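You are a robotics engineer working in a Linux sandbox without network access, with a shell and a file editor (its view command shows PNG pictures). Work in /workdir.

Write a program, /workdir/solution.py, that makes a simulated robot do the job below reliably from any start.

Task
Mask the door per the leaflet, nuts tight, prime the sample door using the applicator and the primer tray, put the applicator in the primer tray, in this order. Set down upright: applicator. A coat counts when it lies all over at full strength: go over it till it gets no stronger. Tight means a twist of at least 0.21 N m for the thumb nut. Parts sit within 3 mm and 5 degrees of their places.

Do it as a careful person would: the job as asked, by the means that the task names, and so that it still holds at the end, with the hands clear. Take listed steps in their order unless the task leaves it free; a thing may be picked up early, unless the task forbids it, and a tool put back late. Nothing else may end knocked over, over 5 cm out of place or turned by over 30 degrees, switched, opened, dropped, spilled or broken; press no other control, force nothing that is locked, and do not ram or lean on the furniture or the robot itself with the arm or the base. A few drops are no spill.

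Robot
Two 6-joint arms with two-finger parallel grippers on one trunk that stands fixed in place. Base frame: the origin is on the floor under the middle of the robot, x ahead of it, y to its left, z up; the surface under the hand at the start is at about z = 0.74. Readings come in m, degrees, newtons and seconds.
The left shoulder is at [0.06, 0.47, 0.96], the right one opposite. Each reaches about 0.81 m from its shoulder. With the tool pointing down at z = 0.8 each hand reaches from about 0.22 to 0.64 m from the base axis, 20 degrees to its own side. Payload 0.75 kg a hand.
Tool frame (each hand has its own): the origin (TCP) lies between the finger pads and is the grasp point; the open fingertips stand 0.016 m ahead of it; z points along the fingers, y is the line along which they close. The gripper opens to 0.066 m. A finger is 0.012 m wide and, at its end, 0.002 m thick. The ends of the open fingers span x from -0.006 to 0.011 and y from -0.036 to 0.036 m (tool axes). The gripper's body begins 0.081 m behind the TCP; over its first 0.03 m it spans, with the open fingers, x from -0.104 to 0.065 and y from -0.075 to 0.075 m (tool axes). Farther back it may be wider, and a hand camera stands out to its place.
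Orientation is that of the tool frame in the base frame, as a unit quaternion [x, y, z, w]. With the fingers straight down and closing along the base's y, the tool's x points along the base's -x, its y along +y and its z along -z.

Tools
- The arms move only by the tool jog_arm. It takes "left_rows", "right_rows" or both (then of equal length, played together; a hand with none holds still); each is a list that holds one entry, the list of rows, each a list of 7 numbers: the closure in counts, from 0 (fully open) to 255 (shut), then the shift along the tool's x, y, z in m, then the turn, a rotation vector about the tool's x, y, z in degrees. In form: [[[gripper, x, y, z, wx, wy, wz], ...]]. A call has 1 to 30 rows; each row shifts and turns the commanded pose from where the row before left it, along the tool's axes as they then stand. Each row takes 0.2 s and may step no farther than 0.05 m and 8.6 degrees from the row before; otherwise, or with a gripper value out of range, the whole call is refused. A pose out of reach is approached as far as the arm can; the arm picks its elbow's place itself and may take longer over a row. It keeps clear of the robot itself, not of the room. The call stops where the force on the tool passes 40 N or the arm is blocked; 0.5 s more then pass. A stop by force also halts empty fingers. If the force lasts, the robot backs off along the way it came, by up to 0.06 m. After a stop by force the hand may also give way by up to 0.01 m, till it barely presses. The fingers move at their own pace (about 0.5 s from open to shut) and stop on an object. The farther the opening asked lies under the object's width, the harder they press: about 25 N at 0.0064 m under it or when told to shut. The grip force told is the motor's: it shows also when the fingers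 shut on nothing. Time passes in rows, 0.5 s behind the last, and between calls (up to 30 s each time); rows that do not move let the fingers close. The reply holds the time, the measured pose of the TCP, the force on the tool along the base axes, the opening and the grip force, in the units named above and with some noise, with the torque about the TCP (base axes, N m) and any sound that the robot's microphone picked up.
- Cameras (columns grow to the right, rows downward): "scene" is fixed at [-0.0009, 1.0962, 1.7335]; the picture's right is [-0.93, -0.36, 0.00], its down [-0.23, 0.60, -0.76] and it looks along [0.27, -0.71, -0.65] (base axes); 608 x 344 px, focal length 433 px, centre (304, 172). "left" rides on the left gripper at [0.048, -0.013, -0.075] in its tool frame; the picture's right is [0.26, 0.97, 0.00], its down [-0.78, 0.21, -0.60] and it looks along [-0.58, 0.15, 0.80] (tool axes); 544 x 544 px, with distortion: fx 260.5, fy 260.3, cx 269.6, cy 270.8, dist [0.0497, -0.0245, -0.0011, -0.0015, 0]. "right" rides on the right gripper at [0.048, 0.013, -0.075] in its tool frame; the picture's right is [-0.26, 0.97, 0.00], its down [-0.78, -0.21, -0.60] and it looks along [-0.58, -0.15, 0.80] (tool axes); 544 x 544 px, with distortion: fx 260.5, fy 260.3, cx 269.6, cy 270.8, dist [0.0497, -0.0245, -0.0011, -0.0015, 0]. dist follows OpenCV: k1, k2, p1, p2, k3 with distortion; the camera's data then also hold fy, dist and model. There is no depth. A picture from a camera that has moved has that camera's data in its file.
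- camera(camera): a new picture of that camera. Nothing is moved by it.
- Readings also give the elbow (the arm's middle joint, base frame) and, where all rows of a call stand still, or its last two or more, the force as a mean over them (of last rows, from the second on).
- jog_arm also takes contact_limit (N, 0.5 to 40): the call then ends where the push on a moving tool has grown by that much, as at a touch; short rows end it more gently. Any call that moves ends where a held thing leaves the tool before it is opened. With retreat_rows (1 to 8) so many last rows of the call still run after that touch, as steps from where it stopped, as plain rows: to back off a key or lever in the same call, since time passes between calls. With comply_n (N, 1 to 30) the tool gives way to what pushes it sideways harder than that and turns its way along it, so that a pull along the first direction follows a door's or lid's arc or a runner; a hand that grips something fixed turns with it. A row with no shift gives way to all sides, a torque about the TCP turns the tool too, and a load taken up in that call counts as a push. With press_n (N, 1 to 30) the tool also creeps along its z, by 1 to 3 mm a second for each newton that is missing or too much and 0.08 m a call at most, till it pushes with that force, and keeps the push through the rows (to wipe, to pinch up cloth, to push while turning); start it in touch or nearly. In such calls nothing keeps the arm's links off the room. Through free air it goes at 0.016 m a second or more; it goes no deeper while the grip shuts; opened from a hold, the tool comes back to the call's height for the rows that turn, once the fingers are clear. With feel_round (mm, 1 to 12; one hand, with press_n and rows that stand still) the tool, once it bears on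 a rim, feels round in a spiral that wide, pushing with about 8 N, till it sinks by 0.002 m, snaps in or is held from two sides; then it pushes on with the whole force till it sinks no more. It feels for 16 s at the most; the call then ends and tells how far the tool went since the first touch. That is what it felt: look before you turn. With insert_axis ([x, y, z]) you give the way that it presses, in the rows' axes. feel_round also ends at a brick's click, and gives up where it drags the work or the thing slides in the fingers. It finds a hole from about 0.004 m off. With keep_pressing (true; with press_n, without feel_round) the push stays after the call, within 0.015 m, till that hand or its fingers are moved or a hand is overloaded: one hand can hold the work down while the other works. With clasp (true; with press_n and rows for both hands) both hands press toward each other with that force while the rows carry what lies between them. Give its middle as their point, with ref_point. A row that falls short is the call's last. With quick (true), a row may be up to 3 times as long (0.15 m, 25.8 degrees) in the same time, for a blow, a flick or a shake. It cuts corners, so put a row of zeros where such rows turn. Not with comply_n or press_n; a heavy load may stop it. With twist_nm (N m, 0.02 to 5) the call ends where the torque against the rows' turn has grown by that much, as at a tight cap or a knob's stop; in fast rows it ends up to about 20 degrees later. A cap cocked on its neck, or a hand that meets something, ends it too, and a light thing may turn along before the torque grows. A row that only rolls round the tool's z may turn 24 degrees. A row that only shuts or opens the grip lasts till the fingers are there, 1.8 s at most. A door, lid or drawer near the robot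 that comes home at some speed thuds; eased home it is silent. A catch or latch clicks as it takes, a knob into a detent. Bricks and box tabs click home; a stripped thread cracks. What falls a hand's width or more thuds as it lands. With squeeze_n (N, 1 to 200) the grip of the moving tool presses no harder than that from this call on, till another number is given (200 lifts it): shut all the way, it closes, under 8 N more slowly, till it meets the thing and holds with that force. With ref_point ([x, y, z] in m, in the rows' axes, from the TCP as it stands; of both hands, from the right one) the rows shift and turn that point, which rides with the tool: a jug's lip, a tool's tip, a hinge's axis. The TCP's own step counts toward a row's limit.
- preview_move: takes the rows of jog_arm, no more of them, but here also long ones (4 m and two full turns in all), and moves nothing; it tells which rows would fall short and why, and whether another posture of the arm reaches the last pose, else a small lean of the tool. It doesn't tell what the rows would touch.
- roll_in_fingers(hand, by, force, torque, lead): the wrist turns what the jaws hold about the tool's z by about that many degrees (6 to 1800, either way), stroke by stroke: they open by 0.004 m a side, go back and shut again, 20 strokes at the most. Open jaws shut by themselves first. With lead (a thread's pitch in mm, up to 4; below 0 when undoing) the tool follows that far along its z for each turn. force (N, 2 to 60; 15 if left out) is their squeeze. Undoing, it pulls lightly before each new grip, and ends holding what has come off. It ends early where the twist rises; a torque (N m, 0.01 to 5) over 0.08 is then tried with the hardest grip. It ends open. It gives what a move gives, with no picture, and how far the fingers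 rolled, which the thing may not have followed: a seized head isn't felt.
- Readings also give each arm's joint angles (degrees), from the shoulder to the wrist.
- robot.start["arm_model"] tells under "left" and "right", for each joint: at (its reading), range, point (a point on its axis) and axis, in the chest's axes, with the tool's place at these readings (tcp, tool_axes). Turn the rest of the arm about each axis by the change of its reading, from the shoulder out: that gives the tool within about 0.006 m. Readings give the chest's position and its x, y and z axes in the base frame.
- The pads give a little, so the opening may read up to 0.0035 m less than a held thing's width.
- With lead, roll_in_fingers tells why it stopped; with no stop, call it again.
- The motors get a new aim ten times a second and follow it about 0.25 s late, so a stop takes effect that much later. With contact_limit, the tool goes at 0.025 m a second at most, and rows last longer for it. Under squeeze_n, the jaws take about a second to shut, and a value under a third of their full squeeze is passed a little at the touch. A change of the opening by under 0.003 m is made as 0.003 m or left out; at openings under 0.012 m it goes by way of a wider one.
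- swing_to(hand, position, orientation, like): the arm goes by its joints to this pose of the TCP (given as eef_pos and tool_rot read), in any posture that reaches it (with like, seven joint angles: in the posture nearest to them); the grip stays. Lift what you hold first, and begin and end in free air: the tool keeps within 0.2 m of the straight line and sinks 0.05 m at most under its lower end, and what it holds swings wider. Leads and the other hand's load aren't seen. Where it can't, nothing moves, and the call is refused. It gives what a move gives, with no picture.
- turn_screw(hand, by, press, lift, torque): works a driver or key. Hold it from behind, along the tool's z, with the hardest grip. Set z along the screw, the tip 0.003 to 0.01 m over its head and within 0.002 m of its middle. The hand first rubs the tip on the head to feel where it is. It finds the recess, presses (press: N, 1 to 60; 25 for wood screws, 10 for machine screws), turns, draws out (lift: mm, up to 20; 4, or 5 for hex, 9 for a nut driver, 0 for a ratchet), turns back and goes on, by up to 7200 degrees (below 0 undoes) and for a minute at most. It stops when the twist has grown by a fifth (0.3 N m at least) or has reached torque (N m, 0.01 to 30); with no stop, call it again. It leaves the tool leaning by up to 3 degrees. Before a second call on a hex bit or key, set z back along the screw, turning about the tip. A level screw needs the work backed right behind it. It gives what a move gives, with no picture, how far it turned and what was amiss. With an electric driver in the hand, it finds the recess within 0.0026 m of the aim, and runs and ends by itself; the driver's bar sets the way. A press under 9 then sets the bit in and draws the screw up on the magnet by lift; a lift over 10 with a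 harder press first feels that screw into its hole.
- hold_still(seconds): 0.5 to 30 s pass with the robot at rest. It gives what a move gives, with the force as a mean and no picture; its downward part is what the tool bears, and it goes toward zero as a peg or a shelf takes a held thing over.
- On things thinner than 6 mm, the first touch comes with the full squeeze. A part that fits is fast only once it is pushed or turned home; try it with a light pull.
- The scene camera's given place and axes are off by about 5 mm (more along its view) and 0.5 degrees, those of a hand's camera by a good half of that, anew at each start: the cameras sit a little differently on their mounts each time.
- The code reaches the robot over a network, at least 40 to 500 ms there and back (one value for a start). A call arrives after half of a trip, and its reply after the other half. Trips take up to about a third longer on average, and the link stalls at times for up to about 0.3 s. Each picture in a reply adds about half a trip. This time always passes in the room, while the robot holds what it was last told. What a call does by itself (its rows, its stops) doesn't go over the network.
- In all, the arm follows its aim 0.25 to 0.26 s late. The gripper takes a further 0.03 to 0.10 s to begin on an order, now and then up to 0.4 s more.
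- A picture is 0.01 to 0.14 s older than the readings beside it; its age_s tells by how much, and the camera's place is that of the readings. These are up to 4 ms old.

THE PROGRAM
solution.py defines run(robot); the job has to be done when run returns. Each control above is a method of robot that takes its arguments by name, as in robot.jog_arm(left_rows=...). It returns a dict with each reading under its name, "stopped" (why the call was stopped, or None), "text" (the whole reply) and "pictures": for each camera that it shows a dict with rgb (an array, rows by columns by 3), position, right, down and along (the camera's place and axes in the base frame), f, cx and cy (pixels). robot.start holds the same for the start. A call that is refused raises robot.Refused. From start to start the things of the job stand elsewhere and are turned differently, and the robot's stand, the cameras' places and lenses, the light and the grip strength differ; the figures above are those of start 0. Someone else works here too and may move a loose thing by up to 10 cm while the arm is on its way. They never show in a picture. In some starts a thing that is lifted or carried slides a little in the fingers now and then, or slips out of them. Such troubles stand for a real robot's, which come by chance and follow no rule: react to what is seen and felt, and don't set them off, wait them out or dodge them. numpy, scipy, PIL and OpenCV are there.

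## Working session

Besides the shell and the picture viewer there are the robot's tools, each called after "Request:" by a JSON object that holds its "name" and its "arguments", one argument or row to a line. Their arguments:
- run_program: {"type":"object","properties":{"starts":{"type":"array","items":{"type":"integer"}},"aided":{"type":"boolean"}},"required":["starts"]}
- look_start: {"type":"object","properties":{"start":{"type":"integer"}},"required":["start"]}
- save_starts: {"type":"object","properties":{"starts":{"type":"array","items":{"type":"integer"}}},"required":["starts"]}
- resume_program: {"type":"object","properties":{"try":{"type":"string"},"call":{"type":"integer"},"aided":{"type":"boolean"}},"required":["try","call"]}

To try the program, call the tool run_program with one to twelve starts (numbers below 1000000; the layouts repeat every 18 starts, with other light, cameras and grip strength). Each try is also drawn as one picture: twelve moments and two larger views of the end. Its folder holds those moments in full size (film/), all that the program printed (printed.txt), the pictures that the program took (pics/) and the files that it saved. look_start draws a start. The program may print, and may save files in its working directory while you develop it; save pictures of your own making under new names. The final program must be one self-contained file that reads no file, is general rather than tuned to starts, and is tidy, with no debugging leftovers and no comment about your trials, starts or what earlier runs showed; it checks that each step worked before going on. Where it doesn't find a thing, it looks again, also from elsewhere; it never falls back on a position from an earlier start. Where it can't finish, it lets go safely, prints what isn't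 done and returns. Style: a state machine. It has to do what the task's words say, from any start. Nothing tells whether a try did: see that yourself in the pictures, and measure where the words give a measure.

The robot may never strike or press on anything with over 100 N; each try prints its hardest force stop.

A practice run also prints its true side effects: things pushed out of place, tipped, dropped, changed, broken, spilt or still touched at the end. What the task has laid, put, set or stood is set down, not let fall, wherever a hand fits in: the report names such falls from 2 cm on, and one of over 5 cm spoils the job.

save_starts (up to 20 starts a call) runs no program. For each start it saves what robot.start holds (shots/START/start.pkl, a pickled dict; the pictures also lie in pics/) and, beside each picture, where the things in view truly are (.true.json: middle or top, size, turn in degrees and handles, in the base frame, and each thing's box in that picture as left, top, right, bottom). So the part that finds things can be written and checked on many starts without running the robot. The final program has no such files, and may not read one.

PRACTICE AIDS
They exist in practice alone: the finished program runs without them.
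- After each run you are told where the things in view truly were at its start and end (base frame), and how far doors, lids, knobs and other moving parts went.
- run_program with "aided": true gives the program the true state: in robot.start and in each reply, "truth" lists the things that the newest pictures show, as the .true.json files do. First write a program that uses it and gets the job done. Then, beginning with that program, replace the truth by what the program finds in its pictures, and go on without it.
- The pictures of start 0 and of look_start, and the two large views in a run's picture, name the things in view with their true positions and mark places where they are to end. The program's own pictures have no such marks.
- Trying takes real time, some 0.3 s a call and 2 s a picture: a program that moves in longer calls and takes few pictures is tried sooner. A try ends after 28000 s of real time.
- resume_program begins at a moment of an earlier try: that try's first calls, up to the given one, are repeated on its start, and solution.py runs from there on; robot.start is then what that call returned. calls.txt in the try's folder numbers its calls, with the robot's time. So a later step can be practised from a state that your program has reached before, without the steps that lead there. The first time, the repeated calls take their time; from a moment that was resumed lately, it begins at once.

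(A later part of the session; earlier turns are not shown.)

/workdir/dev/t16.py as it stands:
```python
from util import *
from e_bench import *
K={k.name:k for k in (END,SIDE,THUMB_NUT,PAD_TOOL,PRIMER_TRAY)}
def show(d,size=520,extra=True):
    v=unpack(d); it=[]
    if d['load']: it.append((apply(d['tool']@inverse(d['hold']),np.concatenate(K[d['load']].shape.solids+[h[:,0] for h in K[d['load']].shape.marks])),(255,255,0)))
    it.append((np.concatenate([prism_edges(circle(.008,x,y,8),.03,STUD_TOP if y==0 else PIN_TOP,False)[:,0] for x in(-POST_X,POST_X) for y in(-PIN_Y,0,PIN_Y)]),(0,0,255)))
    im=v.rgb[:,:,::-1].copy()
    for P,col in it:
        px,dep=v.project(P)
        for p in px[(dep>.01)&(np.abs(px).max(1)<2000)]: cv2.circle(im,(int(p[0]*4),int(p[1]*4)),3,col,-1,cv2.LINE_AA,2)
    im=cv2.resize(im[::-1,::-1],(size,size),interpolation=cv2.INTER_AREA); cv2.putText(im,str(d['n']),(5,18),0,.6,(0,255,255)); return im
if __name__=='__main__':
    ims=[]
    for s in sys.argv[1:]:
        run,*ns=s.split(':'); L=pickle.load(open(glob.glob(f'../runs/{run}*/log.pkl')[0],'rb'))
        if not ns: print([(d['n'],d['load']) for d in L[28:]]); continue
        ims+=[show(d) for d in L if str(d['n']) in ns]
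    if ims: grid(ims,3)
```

```bash
cd /workdir; for s in 2 5 11 12; do tail -12 runs/025_start$s/out.txt | cut -c1-200; done; for s in 3 4 6 7 9 10 13 14; do echo == $s; grep -E "!!|STOP|SOUND|strokes|unsettled" runs/025_start$s/out.txt | cut -c1-150;  grep -E "stroke z" runs/025_start$s/out.txt | awk '{z=$4; for(i=1;i<=NF;i++){if($i=="turn")t=$(i+1); if($i=="twist")w=$(i+1)}; printf "%s:%.2f ",z,w}'; echo; done
```

```text
  File "solution.py", line 460 in best_places
  File "solution.py", line 835 in locate
  File "solution.py", line 1097 in take_stock
  File "solution.py", line 1697 in _stock
  File "solution.py", line 1670 in g
  File "solution.py", line 1553 in survey
  File "solution.py", line 1482 in step
  File "solution.py", line 1737 in drive
  File "solution.py", line 1742 in run
  File "<frozen runpy>", line 88 in _run_code
  File "<frozen runpy>", line 203 in _run_module_as_main
  File "solution.py", line 814 in refit
  File "solution.py", line 840 in locate
  File "solution.py", line 1097 in take_stock
  File "solution.py", line 1697 in _stock
  File "solution.py", line 1670 in g
  File "solution.py", line 1553 in survey
  File "solution.py", line 1482 in step
  File "solution.py", line 1737 in drive
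  File "solution.py", line 1742 in run
  File "<frozen runpy>", line 88 in _run_code
  File "<frozen runpy>", line 203 in _run_module_as_main
  File "solution.py", line 460 in best_places
  File "solution.py", line 835 in locate
  File "solution.py", line 1097 in take_stock
  File "solution.py", line 1697 in _stock
  File "solution.py", line 1670 in g
  File "solution.py", line 1553 in survey
  File "solution.py", line 1482 in step
  File "solution.py", line 1737 in drive
  File "solution.py", line 1742 in run
  File "<frozen runpy>", line 88 in _run_code
  File "<frozen runpy>", line 203 in _run_module_as_main
  File "solution.py", line 460 in best_places
  File "solution.py", line 835 in locate
  File "solution.py", line 1097 in take_stock
  File "solution.py", line 1697 in _stock
  File "solution.py", line 1670 in g
  File "solution.py", line 1553 in survey
  File "solution.py", line 1482 in step
  File "solution.py", line 1737 in drive
  File "solution.py", line 1742 in run
  File "<frozen runpy>", line 88 in _run_code
  File "<frozen runpy>", line 203 in _run_module_as_main
== 3
 103   unsettled [-0.36 -1.35  0.02 -0.3   0.13 -0.12]
 130   unsettled [-1.36  0.55 -1.23  0.02 -0.07  0.13]
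 153   unsettled [ 1.35  0.98 -0.52  0.29  0.39  0.19]
 222   strokes left 42 5 -75
 265   unsettled [-1.    1.46 -3.07  0.37  0.56  0.53]
 337 !! the far thumb nut is down and resists with 0.23 N m
 337   strokes left 0 56 -154
 430 !! the near thumb nut is down and resists with 0.24 N m
44.8:-0.28 44.4:-0.23 44.3:-0.18 44.1:-0.22 43.8:-0.22 43.2:-0.23 43.2:-0.19 42.7:-0.25 42.6:-0.18 42.3:-0.19 42.1:-0.33 41.6:-0.31 41.4:-0.13 41.0:-0.20 40.7:-0.13 40.3:-0.21 40.3:-0.23 39.8:-0.15 39.5:-0.19 39.4:-0.11 39.2:-0.26 38.8:-0.17 38.5:-0.20 38.1:-0.16 37.8:-0.25 37.5:-0.23 37.1:-0.21 36.7:0.03 36.9:0.24 36.8:0.32 36.8:0.27 43.8:0.08 43.7:0.09 42.6:0.12 41.9:0.05 41.3:0.02 40.6:0.11 39.9:0.10 39.0:0.10 38.0:0.09 38.0:0.13 37.3:0.10 37.1:0.12 36.9:0.08 36.7:0.10 36.7:0.42 36.3:0.29 36.3:0.21 36.5:0.29 36.4:0.27 36.2:0.30 36.4:0.25 36.3:0.34 36.4:0.35 36.2:0.36 
== 4
 144   unsettled [ 0.08  1.55 -0.11  0.36  0.62 -0.16]
 166   unsettled [ 1.25 -0.13  0.08  1.4   2.01  0.01]
 190   unsettled [-0.49  1.58  2.12  0.23  0.23  0.25]
 198   strokes left 14 41 -109
 205   unsettled [ 0.4   0.7   1.04 -0.15  0.08  0.06]
 278 !! the far thumb nut is down and resists with 0.45 N m
 278   strokes left 0 55 -155
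 356 !! the near thumb nut is down and resists with 0.25 N m
43.6:0.08 43.4:0.04 42.7:0.04 42.2:0.04 42.0:0.08 41.3:-0.01 41.1:0.05 40.4:0.07 40.2:0.01 39.6:0.04 39.0:0.13 38.7:0.04 37.7:0.01 36.9:0.03 37.3:-0.00 36.3:0.01 36.8:0.03 36.9:0.49 36.7:0.51 36.6:0.56 36.4:0.59 44.1:0.01 43.2:0.06 42.4:-0.03 41.6:-0.02 41.2:-0.05 40.4:0.07 39.3:0.15 38.6:0.08 37.7:0.05 37.6:0.01 37.5:0.13 37.1:0.02 36.9:0.04 36.7:0.10 36.6:0.54 36.4:0.60 36.5:0.24 36.2:0.25 36.5:0.31 36.4:0.23 36.1:0.31 
== 6
 138   unsettled [ 1.79 -1.34  1.85  1.26  1.29 -0.32]
 183   unsettled [ 0.74  2.78 -0.41 -0.88  0.82 -0.95]
 191   strokes right 42 87 -3
 235   unsettled [-3.17 -1.74 -4.83  0.1   0.41 -0.4 ]
 375 !! the far thumb nut is down and resists with 0.17 N m
 375   strokes left 0 45 -165
 450 !! the near thumb nut is down and resists with 0.34 N m
44.6:-0.19 44.5:0.03 43.9:-0.20 43.5:-0.18 43.4:-0.14 43.1:-0.09 42.9:0.05 42.5:-0.09 42.2:-0.01 41.6:0.02 41.6:0.05 41.3:-0.03 41.0:-0.05 40.6:-0.22 40.3:-0.20 40.1:-0.15 39.7:-0.05 39.1:0.03 38.8:-0.10 38.6:-0.01 38.4:-0.10 37.9:-0.17 37.5:-0.07 37.3:-0.31 37.2:-0.16 37.1:0.16 37.1:0.07 36.7:-0.06 37.1:0.01 36.9:-0.07 36.8:-0.01 36.8:-0.07 37.0:-0.02 37.1:0.00 36.8:0.05 37.1:0.03 36.8:0.05 36.9:-0.01 36.7:0.00 36.8:-0.03 37.0:0.12 36.8:0.05 36.9:0.12 36.8:0.04 37.0:0.04 36.9:-0.01 36.8:0.14 36.9:0.12 37.0:0.11 37.0:0.13 36.9:0.10 37.0:0.11 43.9:0.08 43.4:0.07 42.7:0.05 41.8:0.04 41.1:0.06 40.2:0.02 39.5:0.12 39.0:0.06 38.0:0.09 37.7:0.07 37.7:-0.01 37.2:0.04 36.7:0.06 37.1:0.20 36.5:0.42 36.7:0.40 36.6:0.66 36.6:0.55 
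== 7
  99   unsettled [-0.31  0.68 -0.9   0.37  0.26  0.03]
 151 !! mount: the thumb nut is not where it was
 191   unsettled [-1.04 -0.1  -2.44 -0.09  0.27  0.03]
 194 STOP stopped in row 7 (right hand): the force on the tool passed its limit at 40 N (the readings are from after the stop); the commande [[-8.4, -
 221   strokes left 28 21 -99
 302 !! the far thumb nut is down and resists with 0.41 N m
 302   strokes left 0 50 -160
 370 !! the near thumb nut is down and resists with 0.27 N m
44.5:-0.04 43.9:-0.00 43.5:-0.12 43.3:-0.07 42.8:0.05 42.2:-0.10 41.9:-0.13 41.3:-0.17 41.0:-0.15 40.8:-0.19 40.3:-0.16 40.1:-0.15 39.5:-0.18 39.1:-0.17 38.7:-0.15 38.1:-0.18 37.8:-0.14 37.7:-0.25 37.3:-0.07 36.9:0.39 36.8:0.34 37.0:0.27 37.0:0.28 43.9:0.11 43.0:0.12 42.3:0.02 41.6:0.13 40.8:0.14 40.1:0.08 39.4:0.12 38.7:0.13 38.0:0.16 37.4:0.01 37.1:0.11 37.2:0.10 36.8:0.10 36.7:0.08 36.6:0.39 36.4:0.51 36.4:0.50 36.5:0.50 
== 9
 123   unsettled [-1.17  1.2  -7.75  0.28  0.41  0.25]
 147   unsettled [-0.72 -0.04 -0.61  0.61  0.8  -0.36]
 171 STOP stopped in row 10 (right hand): the force on the tool passed its limit at 40 N (the readings are from after the stop); the command [[-4.0, -
 199   strokes left 35 22 -98
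 277 !! the far thumb nut is down and resists with 0.34 N m
 277   strokes left 0 51 -159
 354 !! the near thumb nut is down and resists with 0.22 N m
44.5:-0.11 44.2:-0.02 43.7:0.01 43.3:-0.03 42.8:-0.04 42.5:-0.11 42.0:-0.09 41.7:-0.04 41.1:-0.11 40.6:-0.05 40.3:-0.17 39.9:-0.12 39.6:-0.12 39.1:-0.05 38.6:-0.03 38.1:-0.09 37.9:0.05 37.2:-0.18 37.0:-0.02 36.9:0.39 36.9:0.36 36.7:0.29 36.7:0.36 43.7:0.12 43.3:0.06 42.4:0.04 41.9:0.10 41.2:0.05 40.3:0.02 39.6:0.13 38.9:0.12 38.2:0.07 37.5:0.09 37.4:0.07 37.3:0.07 37.2:-0.01 36.8:0.06 36.7:0.51 36.9:0.47 36.5:0.52 36.7:0.30 36.7:0.32 
== 10
 100   unsettled [-0.9  -0.41 -2.66  0.06  0.24  0.13]
 123   unsettled [-0.09  0.13 -2.1   0.    0.    0.22]
 147   unsettled [-0.98 -0.24 -1.11  0.52  0.21 -0.25]
 202   strokes left 28 22 -98
 328 !! the far thumb nut is down and resists with 0.22 N m
 328   strokes left 0 51 -159
 396 !! the near thumb nut is down and resists with 0.26 N m
44.6:0.01 44.3:-0.10 43.5:0.03 43.3:-0.04 42.7:-0.14 42.4:0.01 41.5:-0.09 41.4:-0.04 41.2:-0.04 40.6:0.02 40.3:-0.10 39.7:-0.03 39.5:0.06 39.2:-0.03 38.6:0.09 38.1:0.01 38.0:0.01 37.0:-0.09 36.7:0.36 36.5:0.08 36.7:0.04 36.6:0.06 37.0:0.13 36.7:0.06 36.7:0.13 36.8:0.14 36.4:0.13 36.7:0.13 36.6:0.20 36.5:0.13 36.8:0.12 36.8:0.13 36.4:0.16 36.6:0.15 36.6:0.13 36.8:0.15 37.0:0.12 36.7:0.19 36.8:0.19 44.4:0.09 43.4:0.15 43.0:0.07 42.3:0.08 41.6:0.14 40.8:0.13 40.1:0.07 39.3:0.10 38.4:0.06 37.3:-0.00 37.6:0.13 37.2:-0.01 37.0:0.13 36.9:0.44 36.7:0.36 36.8:0.47 36.7:0.46 
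== 13
 122   unsettled [-1.18  0.84 -5.98  0.2   0.42  0.13]
 168   unsettled [-1.13 -0.41 -2.26 -0.06  0.55 -0.67]
 176   unsettled [-1.34 -0.39 -1.52 -0.65  0.19  0.67]
 177 STOP stopped in row 10 (right hand): the force on the tool passed its limit at 40 N (the readings are from after the stop); the command [[2.9, 4.
 199   unsettled [ 0.25  0.1   0.77  0.35 -0.4  -1.33]
 207   strokes left 35 26 -104
 356 !! the far thumb nut is down and resists with 0.16 N m
 356   strokes left 0 50 -160
 417 !! the near thumb nut is down and resists with 0.24 N m
 487 !! stow: the applicator has met something on its way down
44.6:0.08 44.3:-0.07 43.4:0.03 43.1:-0.12 42.9:0.08 42.4:0.00 42.0:0.02 41.4:-0.01 41.0:-0.05 40.4:0.03 40.0:0.06 39.6:0.10 39.1:0.00 38.6:-0.04 38.4:-0.11 37.6:0.23 37.6:-0.14 37.6:0.21 37.2:-0.01 37.1:0.05 37.2:0.11 37.3:0.04 37.1:0.01 37.4:0.06 37.2:0.13 37.1:0.07 37.3:0.17 37.1:0.07 37.4:0.14 37.2:0.10 37.1:0.16 37.3:0.10 37.3:0.15 37.3:0.14 37.3:0.11 37.2:0.13 37.2:0.12 37.4:0.17 37.0:0.15 37.5:0.13 37.1:0.18 37.1:0.14 37.3:0.19 37.3:0.15 44.4:-0.01 43.5:-0.01 42.7:0.01 41.8:0.00 41.0:0.10 40.9:0.13 39.9:0.02 39.3:-0.01 38.4:0.07 37.9:0.09 37.4:0.02 37.5:0.07 36.9:0.25 36.9:0.36 36.8:0.31 36.8:0.31 
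== 14
 101   unsettled [-0.97 -0.48 -0.06  0.    0.48  0.02]
 126   unsettled [-2.04  0.4  -1.75  0.29 -0.22  0.22]
 141 STOP stopped in row 5 (left hand): the held thing left the tool; the commanded pose is now the measured one [[0.4, -1.0, -0.8]]
 141 !! mount: the left arm was stopped: stopped in row 5 (left hand): the held thing left the tool; the commanded pose is now the measured one
 247   strokes left 21 40 -110
 389 !! the far thumb nut is down and resists with 0.16 N m
 389   strokes left 0 54 -156
 395   unsettled [-0.51 -0.   -0.58 -0.26 -0.1   0.11]
 493 !! the near thumb nut is down and resists with 0.23 N m
44.1:-0.06 43.6:0.01 43.3:-0.13 42.7:-0.11 42.1:-0.07 41.5:-0.14 41.1:-0.06 40.8:-0.13 40.1:-0.10 39.7:-0.09 38.9:-0.08 38.5:-0.03 38.0:-0.10 37.4:-0.05 37.4:-0.08 37.1:-0.10 37.0:-0.10 36.9:0.27 36.6:0.08 36.9:0.03 36.9:0.01 36.6:-0.02 36.8:0.01 36.6:-0.04 36.8:-0.04 36.7:0.01 36.6:0.01 36.4:0.04 36.6:0.01 36.6:0.02 36.8:0.04 36.7:0.05 36.4:-0.04 36.7:0.07 36.7:0.07 36.6:0.05 36.6:0.04 36.8:0.08 36.7:0.02 36.7:0.06 36.7:0.03 36.7:0.06 36.9:0.07 43.7:0.05 43.0:0.07 42.4:0.08 41.5:0.10 40.7:0.01 39.9:0.09 39.2:0.17 38.5:0.08 37.6:0.13 37.2:0.11 37.4:-0.14 36.9:0.16 36.7:0.14 36.9:0.12 36.5:0.04 36.1:0.21 36.3:0.10 36.2:0.25 36.0:0.25 36.0:0.20 36.1:0.25 36.2:0.29 36.3:0.23 36.5:0.31 36.2:0.33 36.3:0.39 36.3:0.46 
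```

```bash
cd /workdir; awk '$1>=134 && $1<=200' runs/025_start14/out.txt | cut -c1-200; echo; awk '$1>=476' runs/025_start13/out.txt | cut -c1-200; echo;  awk '$1>=146 && $1<=198' runs/025_start7/out.txt | cut -c1-200
```

```text
 134   sits True [ 0.68 -0.59  0.65  0.57 -0.59  0.8   0.46 -0.59  0.95] 138 0.90 -1.00
 134 == MOUNT real 559 cpu 67 sim 347
 134 take side shield left lean -7 head 0 at [-21.14 278.74  -1.39] 2
 136   check side shield [-0.35  0.15  0.95 -0.6   0.41 -0.26] 175 0.98 1.00
 138   check side shield [-0.44 -0.31  0.62 -0.82 -0.    0.01] 119 0.98 1.00
 141 STOP stopped in row 5 (left hand): the held thing left the tool; the commanded pose is now the measured one [[0.4, -1.0, -0.8]]
 141 !! mount: the left arm was stopped: stopped in row 5 (left hand): the held thing left the tool; the commanded pose is now the measured one
 141 == RECOVER real 569 cpu 67 sim 365
 143 == SURVEY real 572 cpu 68 sim 371
 164   check side shield [-1.22  1.92 -1.4   1.12 -0.17  0.2 ] 645 0.90 1.00
 164   check applicator [ 0.15  0.11 -0.86 -0.09  0.29  0.25] 75 1.00 1.00
 164   check primer tray [-0.25  0.21  0.26  0.18  0.03  0.11] 768 0.77 1.00
 164   check thumb nut [-0.54 -0.17  0.75 -0.08  0.07  0.  ] 124 0.95 1.00
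 164   check thumb nut [-0.48  0.21  0.94  0.01  0.11  0.  ] 38 0.88 1.00
 164 stock missing [] side  -23 280 -1 1 | appli -136 -291 0 92 | prime 179 -401 0 101 | thumb 21 -399 0 0 | thumb 26 -489 0 0
 164 == MOUNT real 598 cpu 69 sim 402
 164 take side shield left lean -7 head 0 at [-23.16 280.5   -1.22] 2
 167   check side shield [-0.41 -0.34  0.93 -0.5   0.2   0.05] 176 0.99 1.00
 169   check side shield [-0.09 -0.08  0.21 -0.66  0.05  0.01] 110 0.95 1.00
 172   hold [-0.07  1.14 -0.45  0.03 -0.2   0.19] True 59 0.97 -1.00 w 0.013 at [-22.71 281.17  29.06]
 172   miss [-0.97 -0.94  1.16  0.75  0.2  -0.13] grip 32.5
 175   hold [-0.16  0.05 -0.09 -0.03  0.04 -0.03] True 59 0.94 -1.00 w 0.013 at [-85.32   0.81  52.12]
 179   hold [ 0.36  0.01 -0.05 -0.22 -0.09  0.11] True 60 0.98 -1.00 w 0.013 at [-84.58   1.04  42.27]
 181   hold [-0.22  0.12 -0.08 -0.19  0.22 -0.03] True 59 0.97 -1.00 w 0.013 at [-84.31  -0.29  31.06]
 181   release at [-84.31  -0.29  31.06]
 185   sits True [ 0.55 -0.49  1.47  0.65 -0.49  1.33  0.75 -0.49  1.19] 162 0.93 -1.00
 185 == MOUNT real 637 cpu 71 sim 455
 185 take thumb nut right lean 7 head 0 at [  21.68 -400.      0.93] 120
 188   check thumb nut [-0.12 -0.31  0.93 -0.04 -0.05 -0.  ] 44 0.98 1.00
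 190   check thumb nut [ 0.04  0.06 -0.4   0.04 -0.04 -0.  ] 43 0.98 1.00
 195   hold [-1.35  1.13  0.85 -0.03  0.77  0.  ] True 27 0.93 -1.00 w 0.026 at [  19.55 -401.33   28.72]
 195   miss [-1.69 -0.02  0.26 -0.09 -0.24  0.21] grip 33.2
 198   hold [ 1.35  0.46 -1.43  0.21 -2.02 -0.02] True 25 0.86 -1.00 w 0.026 at [-121.08 -174.19   13.26]
 198 set_down [-120. -170.    0.] 80
 199   release at [-119.47 -167.48    3.28]

 [[0.08 0.05 0.06 0.07 0.09]
 [0.   0.   0.   0.   0.  ]
 [0.   0.   0.   0.   0.  ]
 [0.   0.   0.   0.   0.02]]
 478   hold [ 0.34 -0.14 -0.15  0.16  0.54 -0.13] True 45 0.85 -1.00 w 0.023 at [-2.96  4.17 56.8 ]
 483   coat
 [[0.08 0.07 0.07 0.07 0.08]
 [0.03 0.   0.   0.   0.05]
 [0.03 0.   0.   0.   0.05]
 [0.02 0.03 0.01 0.02 0.07]]
 483 == STOW real 1377 cpu 104 sim 1412
 486   hold [0. 0. 0. 0. 0. 0.] False 17 0.28 -1.00 w 0.023 at [-15.04 -38.93  45.82]
 486 set_down [-18. -38.  24.] -90
 487 !! stow: the applicator has met something on its way down
 487 == RECOVER real 1385 cpu 106 sim 1423
 489   hold [0. 0. 0. 0. 0. 0.] False 19 0.33 -1.00 w 0.023 at [-11.58 -45.21  72.18]
 493   hold [ 8.66 -0.07 10.75 -0.81  2.09  0.01] True 25 0.42 -1.00 w 0.023 at [-3.25 33.66 30.5 ]
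 493 set_down [-2.02 35.68 24.  ] 30
 494   release at [-0.1  31.54 29.24]
 497   check applicator [ 1.57  1.21 -0.78  0.02 -0.03 -0.62] 55 0.95 1.00
 497 == SURVEY real 1403 cpu 107 sim 1448
 518   check applicator [-0.56  0.13  1.16  0.15  0.14 -0.03] 125 0.91 0.93
 518   check primer tray [-0.36  0.69 -0.08 -0.35  1.13 -0.69] 410 0.64 1.00
 518 stock missing [] appli 0 32 24 29 | prime -38 -440 0 104
 518 == STOW real 1427 cpu 108 sim 1482
 518 take applicator right lean 42 head 0 at [ 0.92 32.88 24.37] 29
 520   check applicator [ 0.35 -0.01 -0.16  0.15 -0.1   0.07] 52 0.90 0.99
 522   check applicator [-0.6  -0.08  0.28  0.06  0.15  0.15] 59 0.83 0.96
 528   hold [-1.06  0.31 -0.16  0.67 -0.32  0.07] True 53 0.83 -1.00 w 0.023 at [ 0.78 31.87 51.97]
 528   miss [-0.46 -0.02  1.04  0.82  0.3   0.23] grip 27.5
 532   hold [ 0.62  0.13 -0.77 -0.53  0.7   0.11] True 48 0.92 -1.00 w 0.023 at [ -38.91 -441.94   39.33]
 533   check primer tray [-0.15 -0.25 -0.51  0.1  -0.13  0.32] 67 0.63 1.00
 535   check primer tray [ 0.96 -0.69  1.81 -0.05 -0.56  0.21] 69 0.53 1.00
 535 set_down [ -38.19 -440.44   10.  ] 105
 536   release at [ -35.27 -439.13   11.46]
 539   check applicator [ 0.4   0.37  1.13  0.34 -0.55 -0.3 ] 70 0.82 1.00
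 539 == FINISH real 1460 cpu 110 sim 1535
 540 == END real 1462 cpu 110 sim 1541

 147   sits True [-0.49 -0.41  2.    0.01 -0.41  1.57  0.52 -0.41  1.15] 169 0.93 -1.00
 147 == MOUNT real 594 cpu 69 sim 365
 147 take thumb nut right lean 49 head 0 at [ -73.34 -382.92    0.82] 120
 151   check thumb nut GONE 0 0.00 0.01
 151 !! mount: the thumb nut is not where it was
 151 == RECOVER real 609 cpu 74 sim 384
 153 == SURVEY real 612 cpu 74 sim 390
 174   check applicator [ 0.01  0.2  -0.74 -0.13  0.11 -0.09] 313 0.98 1.00
 174   check primer tray [-0.41 -0.33  0.2  -0.58  0.31 -0.23] 700 0.74 0.97
 174   check thumb nut GONE 0 0.00 0.04
 174   check thumb nut [ 0.03 -0.16 -0.14 -0.06  0.12 -0.  ] 122 0.91 1.00
 174 stock missing [] appli 7 -264 0 173 | prime 106 -394 0 64 | thumb -132 -354 0 0 | thumb -42 -466 1 0
 174 == MOUNT real 636 cpu 77 sim 417
 174 take thumb nut right lean 49 head 0 at [ -42.82 -466.92    1.15] -80
 178   check thumb nut [ 0.23 -0.86  0.17  0.03 -0.08  0.  ] 48 0.98 1.00
 180   check thumb nut [-0.21  0.81  0.35 -0.14 -0.04  0.  ] 38 0.75 1.00
 183   hold [ 0.26 -0.62  0.28 -0.18  0.61  0.07] True 35 0.95 -1.00 w 0.027 at [ -42.62 -466.77   31.13]
 183   miss [ 0.36  0.18  1.01 -0.36 -0.35 -0.33] grip 33.4
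 187   hold [ 1.53 -0.1   1.62  0.08 -1.29 -0.21] True 33 0.89 -1.00 w 0.026 at [108.32  -0.42  49.96]
 191   unsettled [-1.04 -0.1  -2.44 -0.09  0.27  0.03]
 193   hold [ 0.11  0.08 -0.03 -0.14  0.54  0.03] True 35 0.95 -1.00 w 0.026 at [108.49   0.84  44.55]
 194 STOP stopped in row 7 (right hand): the force on the tool passed its limit at 40 N (the readings are from after the stop); the commande [[-8.4, -12.4, -1.5]]
 195   hold [-0.03 -0.02  0.07 -0.06  0.19 -0.07] True 34 0.92 -1.00 w 0.026 at [108.45   0.89  44.6 ]
 195   release at [108.45   0.89  44.6 ]
```

```bash
cd /workdir; awk '$1>=417 && $1<=478' runs/025_start13/out.txt | cut -c1-200; cd dev; python3 t16.py 025_start13 | tr ')' '\n' | tail -42 | tr '\n' ' '; python3 t16.py 025_start13:468:478:486:489:493:497
```

```text
 417 !! the near thumb nut is down and resists with 0.24 N m
 417 == DIP real 1227 cpu 96 sim 1221
 417 take applicator right lean -28 head 0 at [  99.3  -396.71    0.67] 135
 420   check applicator [-0.43 -0.03  0.11 -0.19 -0.18 -0.03] 66 1.00 1.00
 422   check applicator [ 0.07 -0.34  0.48 -0.56  0.71 -0.15] 48 0.91 1.00
 426   hold [-0.96 -0.76  0.85 -0.72  0.7   0.4 ] True 32 0.89 -1.00 w 0.023 at [  98.27 -396.99   26.22]
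 426   miss [-1.58  0.96  2.8  -0.93 -0.23  0.74] grip 28.3
 430   hold [-0.16 -0.47 -0.33 -0.04 -0.19  0.67] True 26 0.84 -1.00 w 0.023 at [ -39.63 -441.01   39.2 ]
 431   check primer tray [-0.36 -0.07 -0.11  0.01  0.06  0.46] 57 0.50 1.00
 433   check primer tray [ 0.19  0.27 -0.21 -0.02  0.08  0.01] 67 0.50 1.00
 437   hold [ 0.03  0.41  0.14  0.36  0.32 -1.19] True 28 0.93 -1.00 w 0.023 at [ -38.7  -441.84   43.25]
 437 == WIPE real 1266 cpu 98 sim 1271
 440   hold [ 0.73 -0.09  0.09  1.35  0.18  0.39] True 33 0.94 -1.00 w 0.023 at [-19.99 -37.28  39.28]
 440 set_down [-18. -38.  24.] -90
 441   release at [-17.55 -33.69  26.79]
 444   check applicator [ 0.08 -1.5  -0.31  0.07 -0.02 -0.22] 58 0.95 1.00
 444 take applicator left lean 21 head 0 at [-17.48 -35.19  23.69] -90
 447   check applicator [-0.23 -0.35  0.85 -0.08  0.68 -0.14] 46 0.84 0.92
 449   check applicator [ 0.03 -0.06  0.11 -0.03 -0.17 -0.11] 40 0.77 0.95
 453   hold [-1.23  0.03  0.14  0.22 -0.62  0.19] True 44 0.80 -1.00 w 0.023 at [-18.69 -34.71  51.96]
 453   miss [-0.03 -0.15 -0.93  0.2   0.78  0.02] grip 28.1
 456   hold [ 0.03 -0.03 -0.03 -0.01  0.06 -0.05] True 43 0.74 -1.00 w 0.023 at [-1.49 -0.77 45.66]
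 463   hold [ 0.49 -0.27 -0.28  0.42  0.9  -0.14] True 44 0.80 -1.00 w 0.023 at [-1.64  0.82 55.12]
 468   coat
 468 == WIPE real 1342 cpu 103 sim 1365
 471   hold [-0.05 -0.    0.05  0.06  0.01  0.02] True 45 0.80 -1.00 w 0.023 at [ 1.71 -0.53 44.45]
 478   hold [ 0.34 -0.14 -0.15  0.16  0.54 -0.13] True 45 0.85 -1.00 w 0.023 at [-2.96  4.17 56.8 ]
, (426, 'applicator' , (430, 'applicator' , (431, 'applicator' , (433, 'applicator' , (437, 'applicator' , (440, 'applicator' , (444, None , (447, None , (449, None , (453, 'applicator' , (456, 'applicator' , (463, 'applicator' , (464, 'applicator' , (466, 'applicator' , (468, 'applicator' , (471, 'applicator' , (478, 'applicator' , (479, 'applicator' , (481, 'applicator' , (483, 'applicator' , (486, 'applicator' , (489, 'applicator' , (493, 'applicator' , (497, None , (499, None , (501, None , (503, None , (505, None , (507, None , (510, None , (512, None , (514, None , (516, None , (518, None , (520, None , (522, None , (528, 'applicator' , (532, 'applicator' , (533, 'applicator' , (535, 'applicator' , (539, None ] 
```

View /workdir/view/a.png

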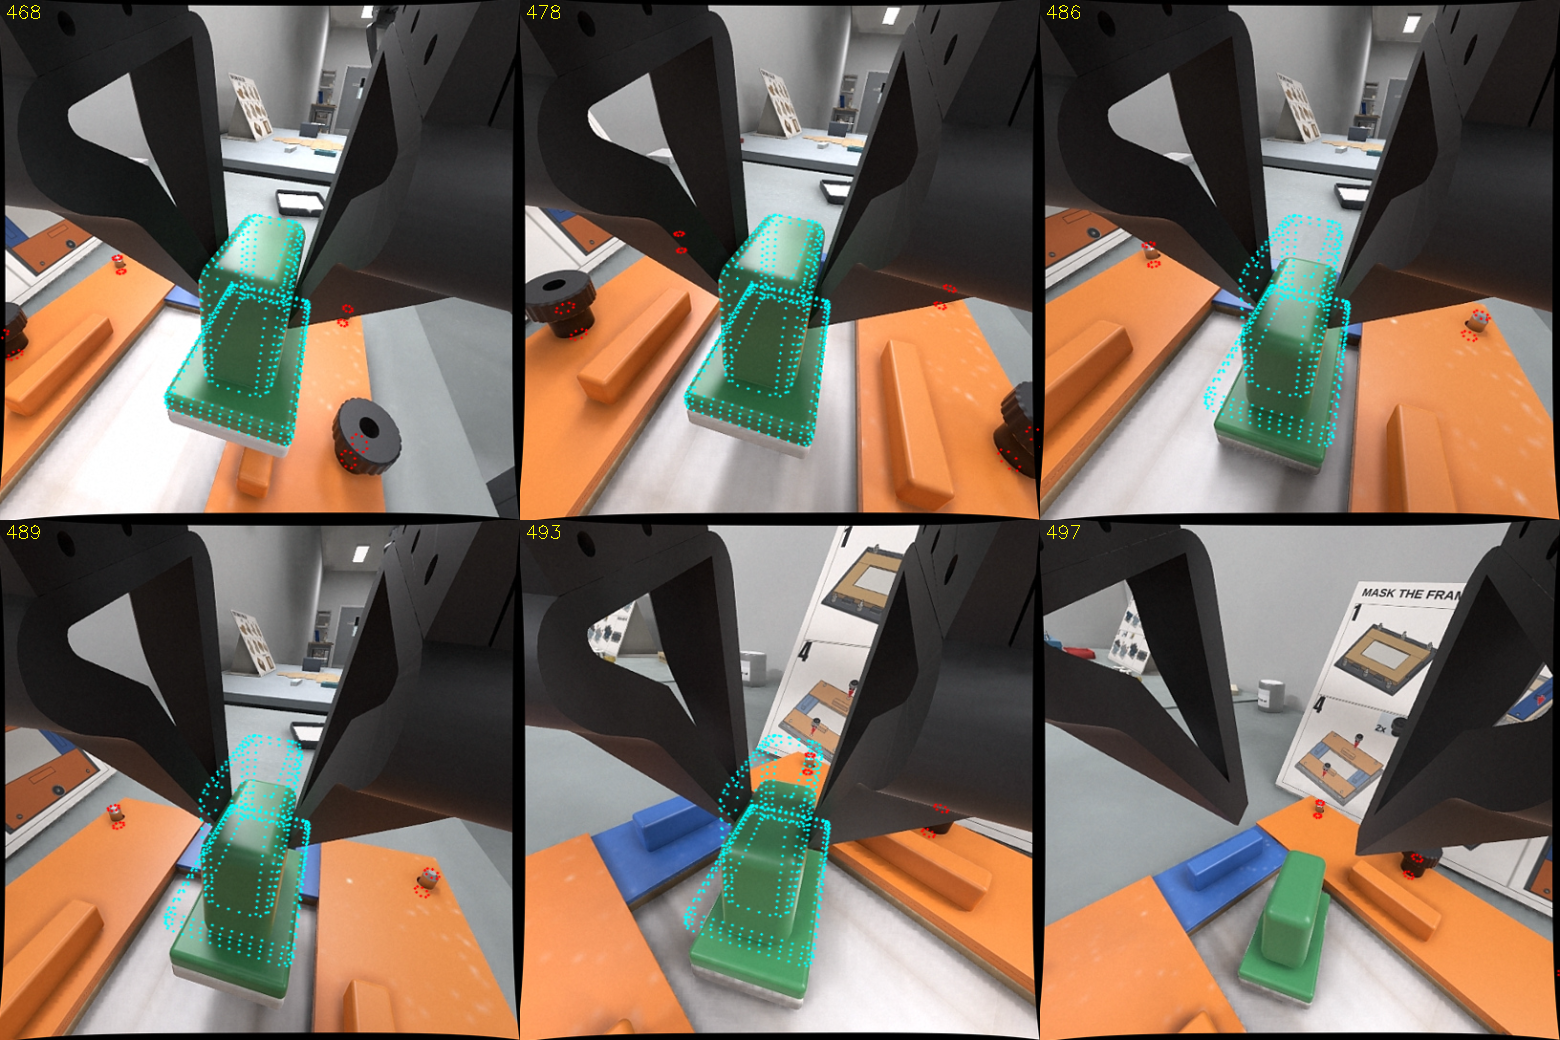

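```bash
cd /workdir; cat runs/02[45]*/out.txt | grep "  hold" | awk '{for(i=1;i<=NF;i++) if($i=="True"||$i=="False") print $(i+2)}' | sort -n | awk '{a[int($1*10)]++} END{for(k=0;k<=10;k++) print k/10,a[k]}' | tr '\n' ';'; echo; grep -H "  hold" runs/02[45]*/out.txt | awk '{for(i=1;i<=NF;i++) if(($i=="True"||$i=="False") && $(i+2)<0.6) print}' | cut -c1-170; echo; grep -H "  hold" runs/02[45]*/out.txt | sed 's/\[/ [ /; s/\]/ ] /' | awk '{m=0; for(i=5;i<=10;i++){v=$i<0?-$i:$i; if(v>m)m=v}; if(m>3) print}' | cut -c1-170; grep -h "  miss" runs/025*/out.txt | sed 's/\[/ [ /; s/\]/ ] /' | awk '{for(i=4;i<=9;i++){s[i]+=$i;q[i]+=$i*$i};n++} END{for(i=4;i<=9;i++) printf "%.2f±%.2f ",s[i]/n,sqrt(q[i]/n-(s[i]/n)^2); print n}'
```

```text
0 ;0.1 ;0.2 1;0.3 1;0.4 5;0.5 7;0.6 38;0.7 50;0.8 132;0.9 232;1 29;
runs/024_start1/out.txt: 490   hold [-0.04 -0.01  0.04 -0.06 -0.08 -0.11] True 37 0.57 -1.00 w 0.023 at [-1.   -1.47 43.82]
runs/024_start15/out.txt: 259   hold [-0.64  0.01  0.03 -0.01 -0.91  0.05] True 12 0.46 -1.00 w 0.027 at [-110.23   -1.36   53.01]
runs/024_start8/out.txt: 123   hold [-0.18 -0.   -0.19  0.03 -0.05  0.05] True 45 0.51 -1.00 w 0.013 at [83.71  0.56 54.16]
runs/024_start8/out.txt: 125   hold [-0.97  0.1   0.78 -0.47 -0.05  0.35] True 49 0.49 -1.00 w 0.013 at [82.8  -1.3  44.22]
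runs/024_start8/out.txt: 127   hold [ 2.93  0.06 -2.77  0.13  0.12 -0.1 ] True 44 0.48 -1.00 w 0.013 at [82.58  1.35 30.72]
runs/024_start8/out.txt: 196   hold [-0.15  0.05  0.03  0.12 -0.16 -0.01] True 14 0.54 -1.00 w 0.026 at [-106.02   -0.13   57.27]
runs/024_start8/out.txt: 457   hold [ 5.04 -4.69 -0.61  1.91  6.57  0.06] True 44 0.57 -1.00 w 0.023 at [-18.84 -33.37  50.15]
runs/024_start8/out.txt: 467   hold [-0.68 -0.02 -0.77 -0.16 -0.84 -0.24] True 42 0.57 -1.00 w 0.023 at [-1.34  1.68 59.11]
runs/025_start13/out.txt: 195   hold [0.29 0.15 0.47 0.   1.41 0.  ] True 13 0.57 -1.00 w 0.026 at [-107.09   -0.14   54.69]
runs/025_start13/out.txt: 486   hold [0. 0. 0. 0. 0. 0.] False 17 0.28 -1.00 w 0.023 at [-15.04 -38.93  45.82]
runs/025_start13/out.txt: 489   hold [0. 0. 0. 0. 0. 0.] False 19 0.33 -1.00 w 0.023 at [-11.58 -45.21  72.18]
runs/025_start13/out.txt: 493   hold [ 8.66 -0.07 10.75 -0.81  2.09  0.01] True 25 0.42 -1.00 w 0.023 at [-3.25 33.66 30.5 ]
runs/025_start7/out.txt: 207   hold [ 0.28 -0.22  0.13 -0.24  0.2  -0.13] True 12 0.50 -1.00 w 0.026 at [-133.25 -355.26   31.27]
runs/025_start7/out.txt: 210   hold [0. 0. 0. 0. 0. 0.] False 11 0.46 -1.00 w 0.026 at [-111.53    1.16   55.32]

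runs/024_start1/out.txt: 271   hold  [ -0.6  -0.12 -1.07  0.58 -3.82 -0.48 ]  True 24 0.63 -1.00 w 0.027 at [  48.9  -487.51   31.88]
runs/024_start1/out.txt: 274   hold  [  0.31 -0.14  1.39 -0.4   4.15  0.34 ]  True 33 0.87 -1.00 w 0.027 at [-106.27    0.33   52.94]
runs/024_start8/out.txt: 457   hold  [  5.04 -4.69 -0.61  1.91  6.57  0.06 ]  True 44 0.57 -1.00 w 0.023 at [-18.84 -33.37  50.15]
runs/025_start10/out.txt:  96   hold  [  1.7   0.04  3.08 -0.12 -0.24 -0.12 ]  True 63 0.89 -1.00 w 0.013 at [  -0.48 -100.2    46.2 ]
runs/025_start10/out.txt: 143   hold  [ -0.07  0.41  4.58 -0.99  0.3   0.22 ]  True 72 0.94 -1.00 w 0.013 at [-83.61   1.61  50.68]
runs/025_start10/out.txt: 173   hold  [ -2.13  0.11  1.12 -0.02 -5.62 -0.02 ]  True 30 0.91 -1.00 w 0.026 at [109.09  -1.15  43.6 ]
runs/025_start10/out.txt: 407   hold  [ -4.72  0.28  4.65 -0.74 -0.09 -0.25 ]  True 27 0.77 -1.00 w 0.023 at [  63.98 -313.5    29.75]
runs/025_start10/out.txt: 429   hold  [  0.95  1.01  4.42 -0.56 -0.94 -0.04 ]  True 42 0.76 -1.00 w 0.023 at [-17.07 -36.13  50.38]
runs/025_start13/out.txt:  96   hold  [ -1.05 -0.25  3.63  0.23 -0.23 -0.6  ]  True 70 1.00 -1.00 w 0.013 at [ -0.46 -99.14  47.49]
runs/025_start13/out.txt: 118   hold  [ -1.8  -0.13  3.33 -0.47  0.16 -0.31 ]  True 85 0.98 -1.00 w 0.013 at [83.2  -0.15 47.94]
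runs/025_start13/out.txt: 493   hold  [  8.66 -0.07 10.75 -0.81  2.09  0.01 ]  True 25 0.42 -1.00 w 0.023 at [-3.25 33.66 30.5 ]
runs/025_start14/out.txt:  94   hold  [ -4.11  0.9   5.91  0.5  -0.66 -1.02 ]  True 82 1.00 -1.00 w 0.013 at [  62.35 -256.7    21.95]
runs/025_start14/out.txt: 507   hold  [  1.06  0.63  2.65 -1.59  3.17 -1.53 ]  True 28 0.80 -1.00 w 0.023 at [ 181.97 -402.48   35.47]
runs/025_start14/out.txt: 519   hold  [  3.2  -0.51  2.48 -0.45  5.91 -0.33 ]  True 20 0.91 -1.00 w 0.023 at [-17.41 -35.29  35.53]
runs/025_start14/out.txt: 535   hold  [  0.88 -0.41  7.49  1.08 -0.03  0.14 ]  True 50 1.00 -1.00 w 0.023 at [-0.61  0.06 34.54]
runs/025_start3/out.txt: 149   hold  [ -0.57  1.45  3.98 -2.72  0.13 -0.32 ]  True 67 0.93 -1.00 w 0.013 at [-84.43   2.14  49.85]
runs/025_start3/out.txt: 443   hold  [ -0.68  0.03  3.1   0.3  -3.04 -0.31 ]  True 56 0.92 -1.00 w 0.023 at [ 218.94 -275.81   36.79]
runs/025_start3/out.txt: 453   hold  [  0.99  0.12  3.89 -0.61 -2.17 -0.02 ]  True 55 0.89 -1.00 w 0.023 at [-19.09 -37.34  32.98]
runs/025_start3/out.txt: 484   hold  [  2.73 -0.29  6.79  0.48 -2.45 -0.54 ]  True 58 0.92 -1.00 w 0.023 at [ 1.15 -1.44 37.7 ]
runs/025_start3/out.txt: 515   hold  [  1.69  0.38  4.9  -0.36 -3.94  0.57 ]  True 58 0.94 -1.00 w 0.023 at [ 219.59 -273.67   36.37]
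runs/025_start4/out.txt:  97   hold  [ -1.97  0.07  3.7   0.29 -0.16 -0.79 ]  True 73 1.00 -1.00 w 0.013 at [   0.43 -100.67   45.79]
runs/025_start4/out.txt: 140   hold  [  0.15  0.05  4.18  0.02  0.02 -0.03 ]  True 62 0.78 -1.00 w 0.013 at [-84.6    1.17  49.32]
runs/025_start4/out.txt: 194   hold  [  0.56  0.25  0.57 -0.61  4.47  0.38 ]  True 33 0.92 -1.00 w 0.026 at [-106.98    1.46   43.67]
runs/025_start4/out.txt: 420   hold  [  0.61  0.15  4.49 -0.12 -0.62 -0.07 ]  True 52 0.93 -1.00 w 0.023 at [ 0.92 -0.07 39.24]
runs/025_start6/out.txt: 134   hold  [ -2.14  0.42  5.98 -1.13 -0.5  -0.47 ]  True 76 1.00 -1.00 w 0.013 at [-84.19  -1.78  50.5 ]
runs/025_start6/out.txt: 179   hold  [ -0.88 -0.29  3.1  -0.29  1.7   0.04 ]  True 26 0.87 -1.00 w 0.027 at [-107.72    0.33   52.32]
runs/025_start6/out.txt: 472   hold  [  0.2   0.08  3.74  0.21 -4.13  0.2  ]  True 63 0.98 -1.00 w 0.043 at [ 0.08  1.85 41.09]
runs/025_start6/out.txt: 485   hold  [  0.66  0.01  5.41 -0.41 -4.02  0.01 ]  True 67 1.00 -1.00 w 0.043 at [-0.42  2.53 39.58]
runs/025_start6/out.txt: 498   hold  [  0.59 -0.14  4.18  0.05 -2.   -0.05 ]  True 65 0.94 -1.00 w 0.043 at [-2.53  1.36 41.16]
runs/025_start6/out.txt: 505   hold  [ -1.13  0.11 -3.74 -0.07  0.53  0.03 ]  True 68 1.00 -1.00 w 0.043 at [-0.44 -1.44 63.15]
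runs/025_start7/out.txt: 138   hold  [ -0.53  0.08  3.63 -0.26  0.32 -0.05 ]  True 65 0.93 -1.00 w 0.013 at [-84.31   1.14  49.91]
runs/025_start9/out.txt: 119   hold  [  0.74 -0.14  4.58 -0.01  0.01  0.1  ]  True 63 0.93 -1.00 w 0.013 at [82.54  0.65 44.61]
runs/025_start9/out.txt: 143   hold  [ -0.16  0.19  3.6  -0.55  0.18 -0.   ]  True 70 0.95 -1.00 w 0.013 at [-82.95   2.13  51.06]
runs/025_start9/out.txt: 434   hold  [  0.77  0.56  3.79 -0.5  -1.74  0.71 ]  True 51 0.89 -1.00 w 0.023 at [  89.63 -387.1    32.24]
-0.03±0.84 -0.01±0.40 1.30±1.69 -0.01±0.54 0.00±0.56 0.02±0.33 72
```

```bash
cd /workdir; ls; ls src dev; wc -l src/*.py dev/y_log.py; cat dev/mk2.sh; cat dev/show.sh
```

```text
dev
mont.py
pics
runs
shots
solution.py
src
start0
view
dev:
base.py
cal.pkl
cam.pkl
e2.py
e3.py
e4.py
kin.py
lay.py
m1.py
m10.py
m11.py
m12.py
m13.py
m14.py
m15.py
m2.py
m3.py
m4.py
m5.py
m6.py
m7.py
m8.py
m9.py
mk.sh
mk2.sh
off.py
p1.py
p2.py
p3.py
plot.py
show.sh
src_v1
src_v2
t1.py
t10.py
t11.py
t12.py
t13.py
t14.py
t15.py
t16.py
t17.py
t18.py
t19.py
t2.py
t20.py
t21.py
t22.py
t23.py
t24.py
t25.py
t26.py
t27.py
t28.py
t29.py
t3.py
t4.py
t5.py
t6.py
t7.py
t8.py
t9.py
util.py
vis.py
x1.py
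x10.py
x11.py
x12.py
x13.py
x14.py
x2.py
x3.py
x4.py
x5.py
x6.py
x7.py
x8.py
x9.py
x_cal.py
x_coat.py
x_log.py
y_log.py

src:
a_geo.py
b_shapes.py
c_eye.py
d_arm.py
e_bench.py
f_cell.py
g_job.py
  161 src/a_geo.py
   91 src/b_shapes.py
  217 src/c_eye.py
  245 src/d_arm.py
  250 src/e_bench.py
  272 src/f_cell.py
  418 src/g_job.py
   95 dev/y_log.py
 1749 total
#!/bin/bash
# concatenate source modules (and an experiment) into one program
cd /workdir; cat "$@" | grep -v -E '^from [a-z]_[a-z]+ import' > solution.py
#!/bin/bash
# compact view of a run's log
cat /workdir/runs/$1/out.txt | grep -v "  miss " | grep -v "  check.*\]" | awk '/stroke z/{ if ($4+0>37.3) next } {print}' | sed 's/(the readings are from after the stop).*//; s/the force on the tool passed its limit at//; s/ -1.00 / /; s/; the commanded pose is now the measured one//' | grep -v "${2:-XXXX}" | cut -c1-170
```

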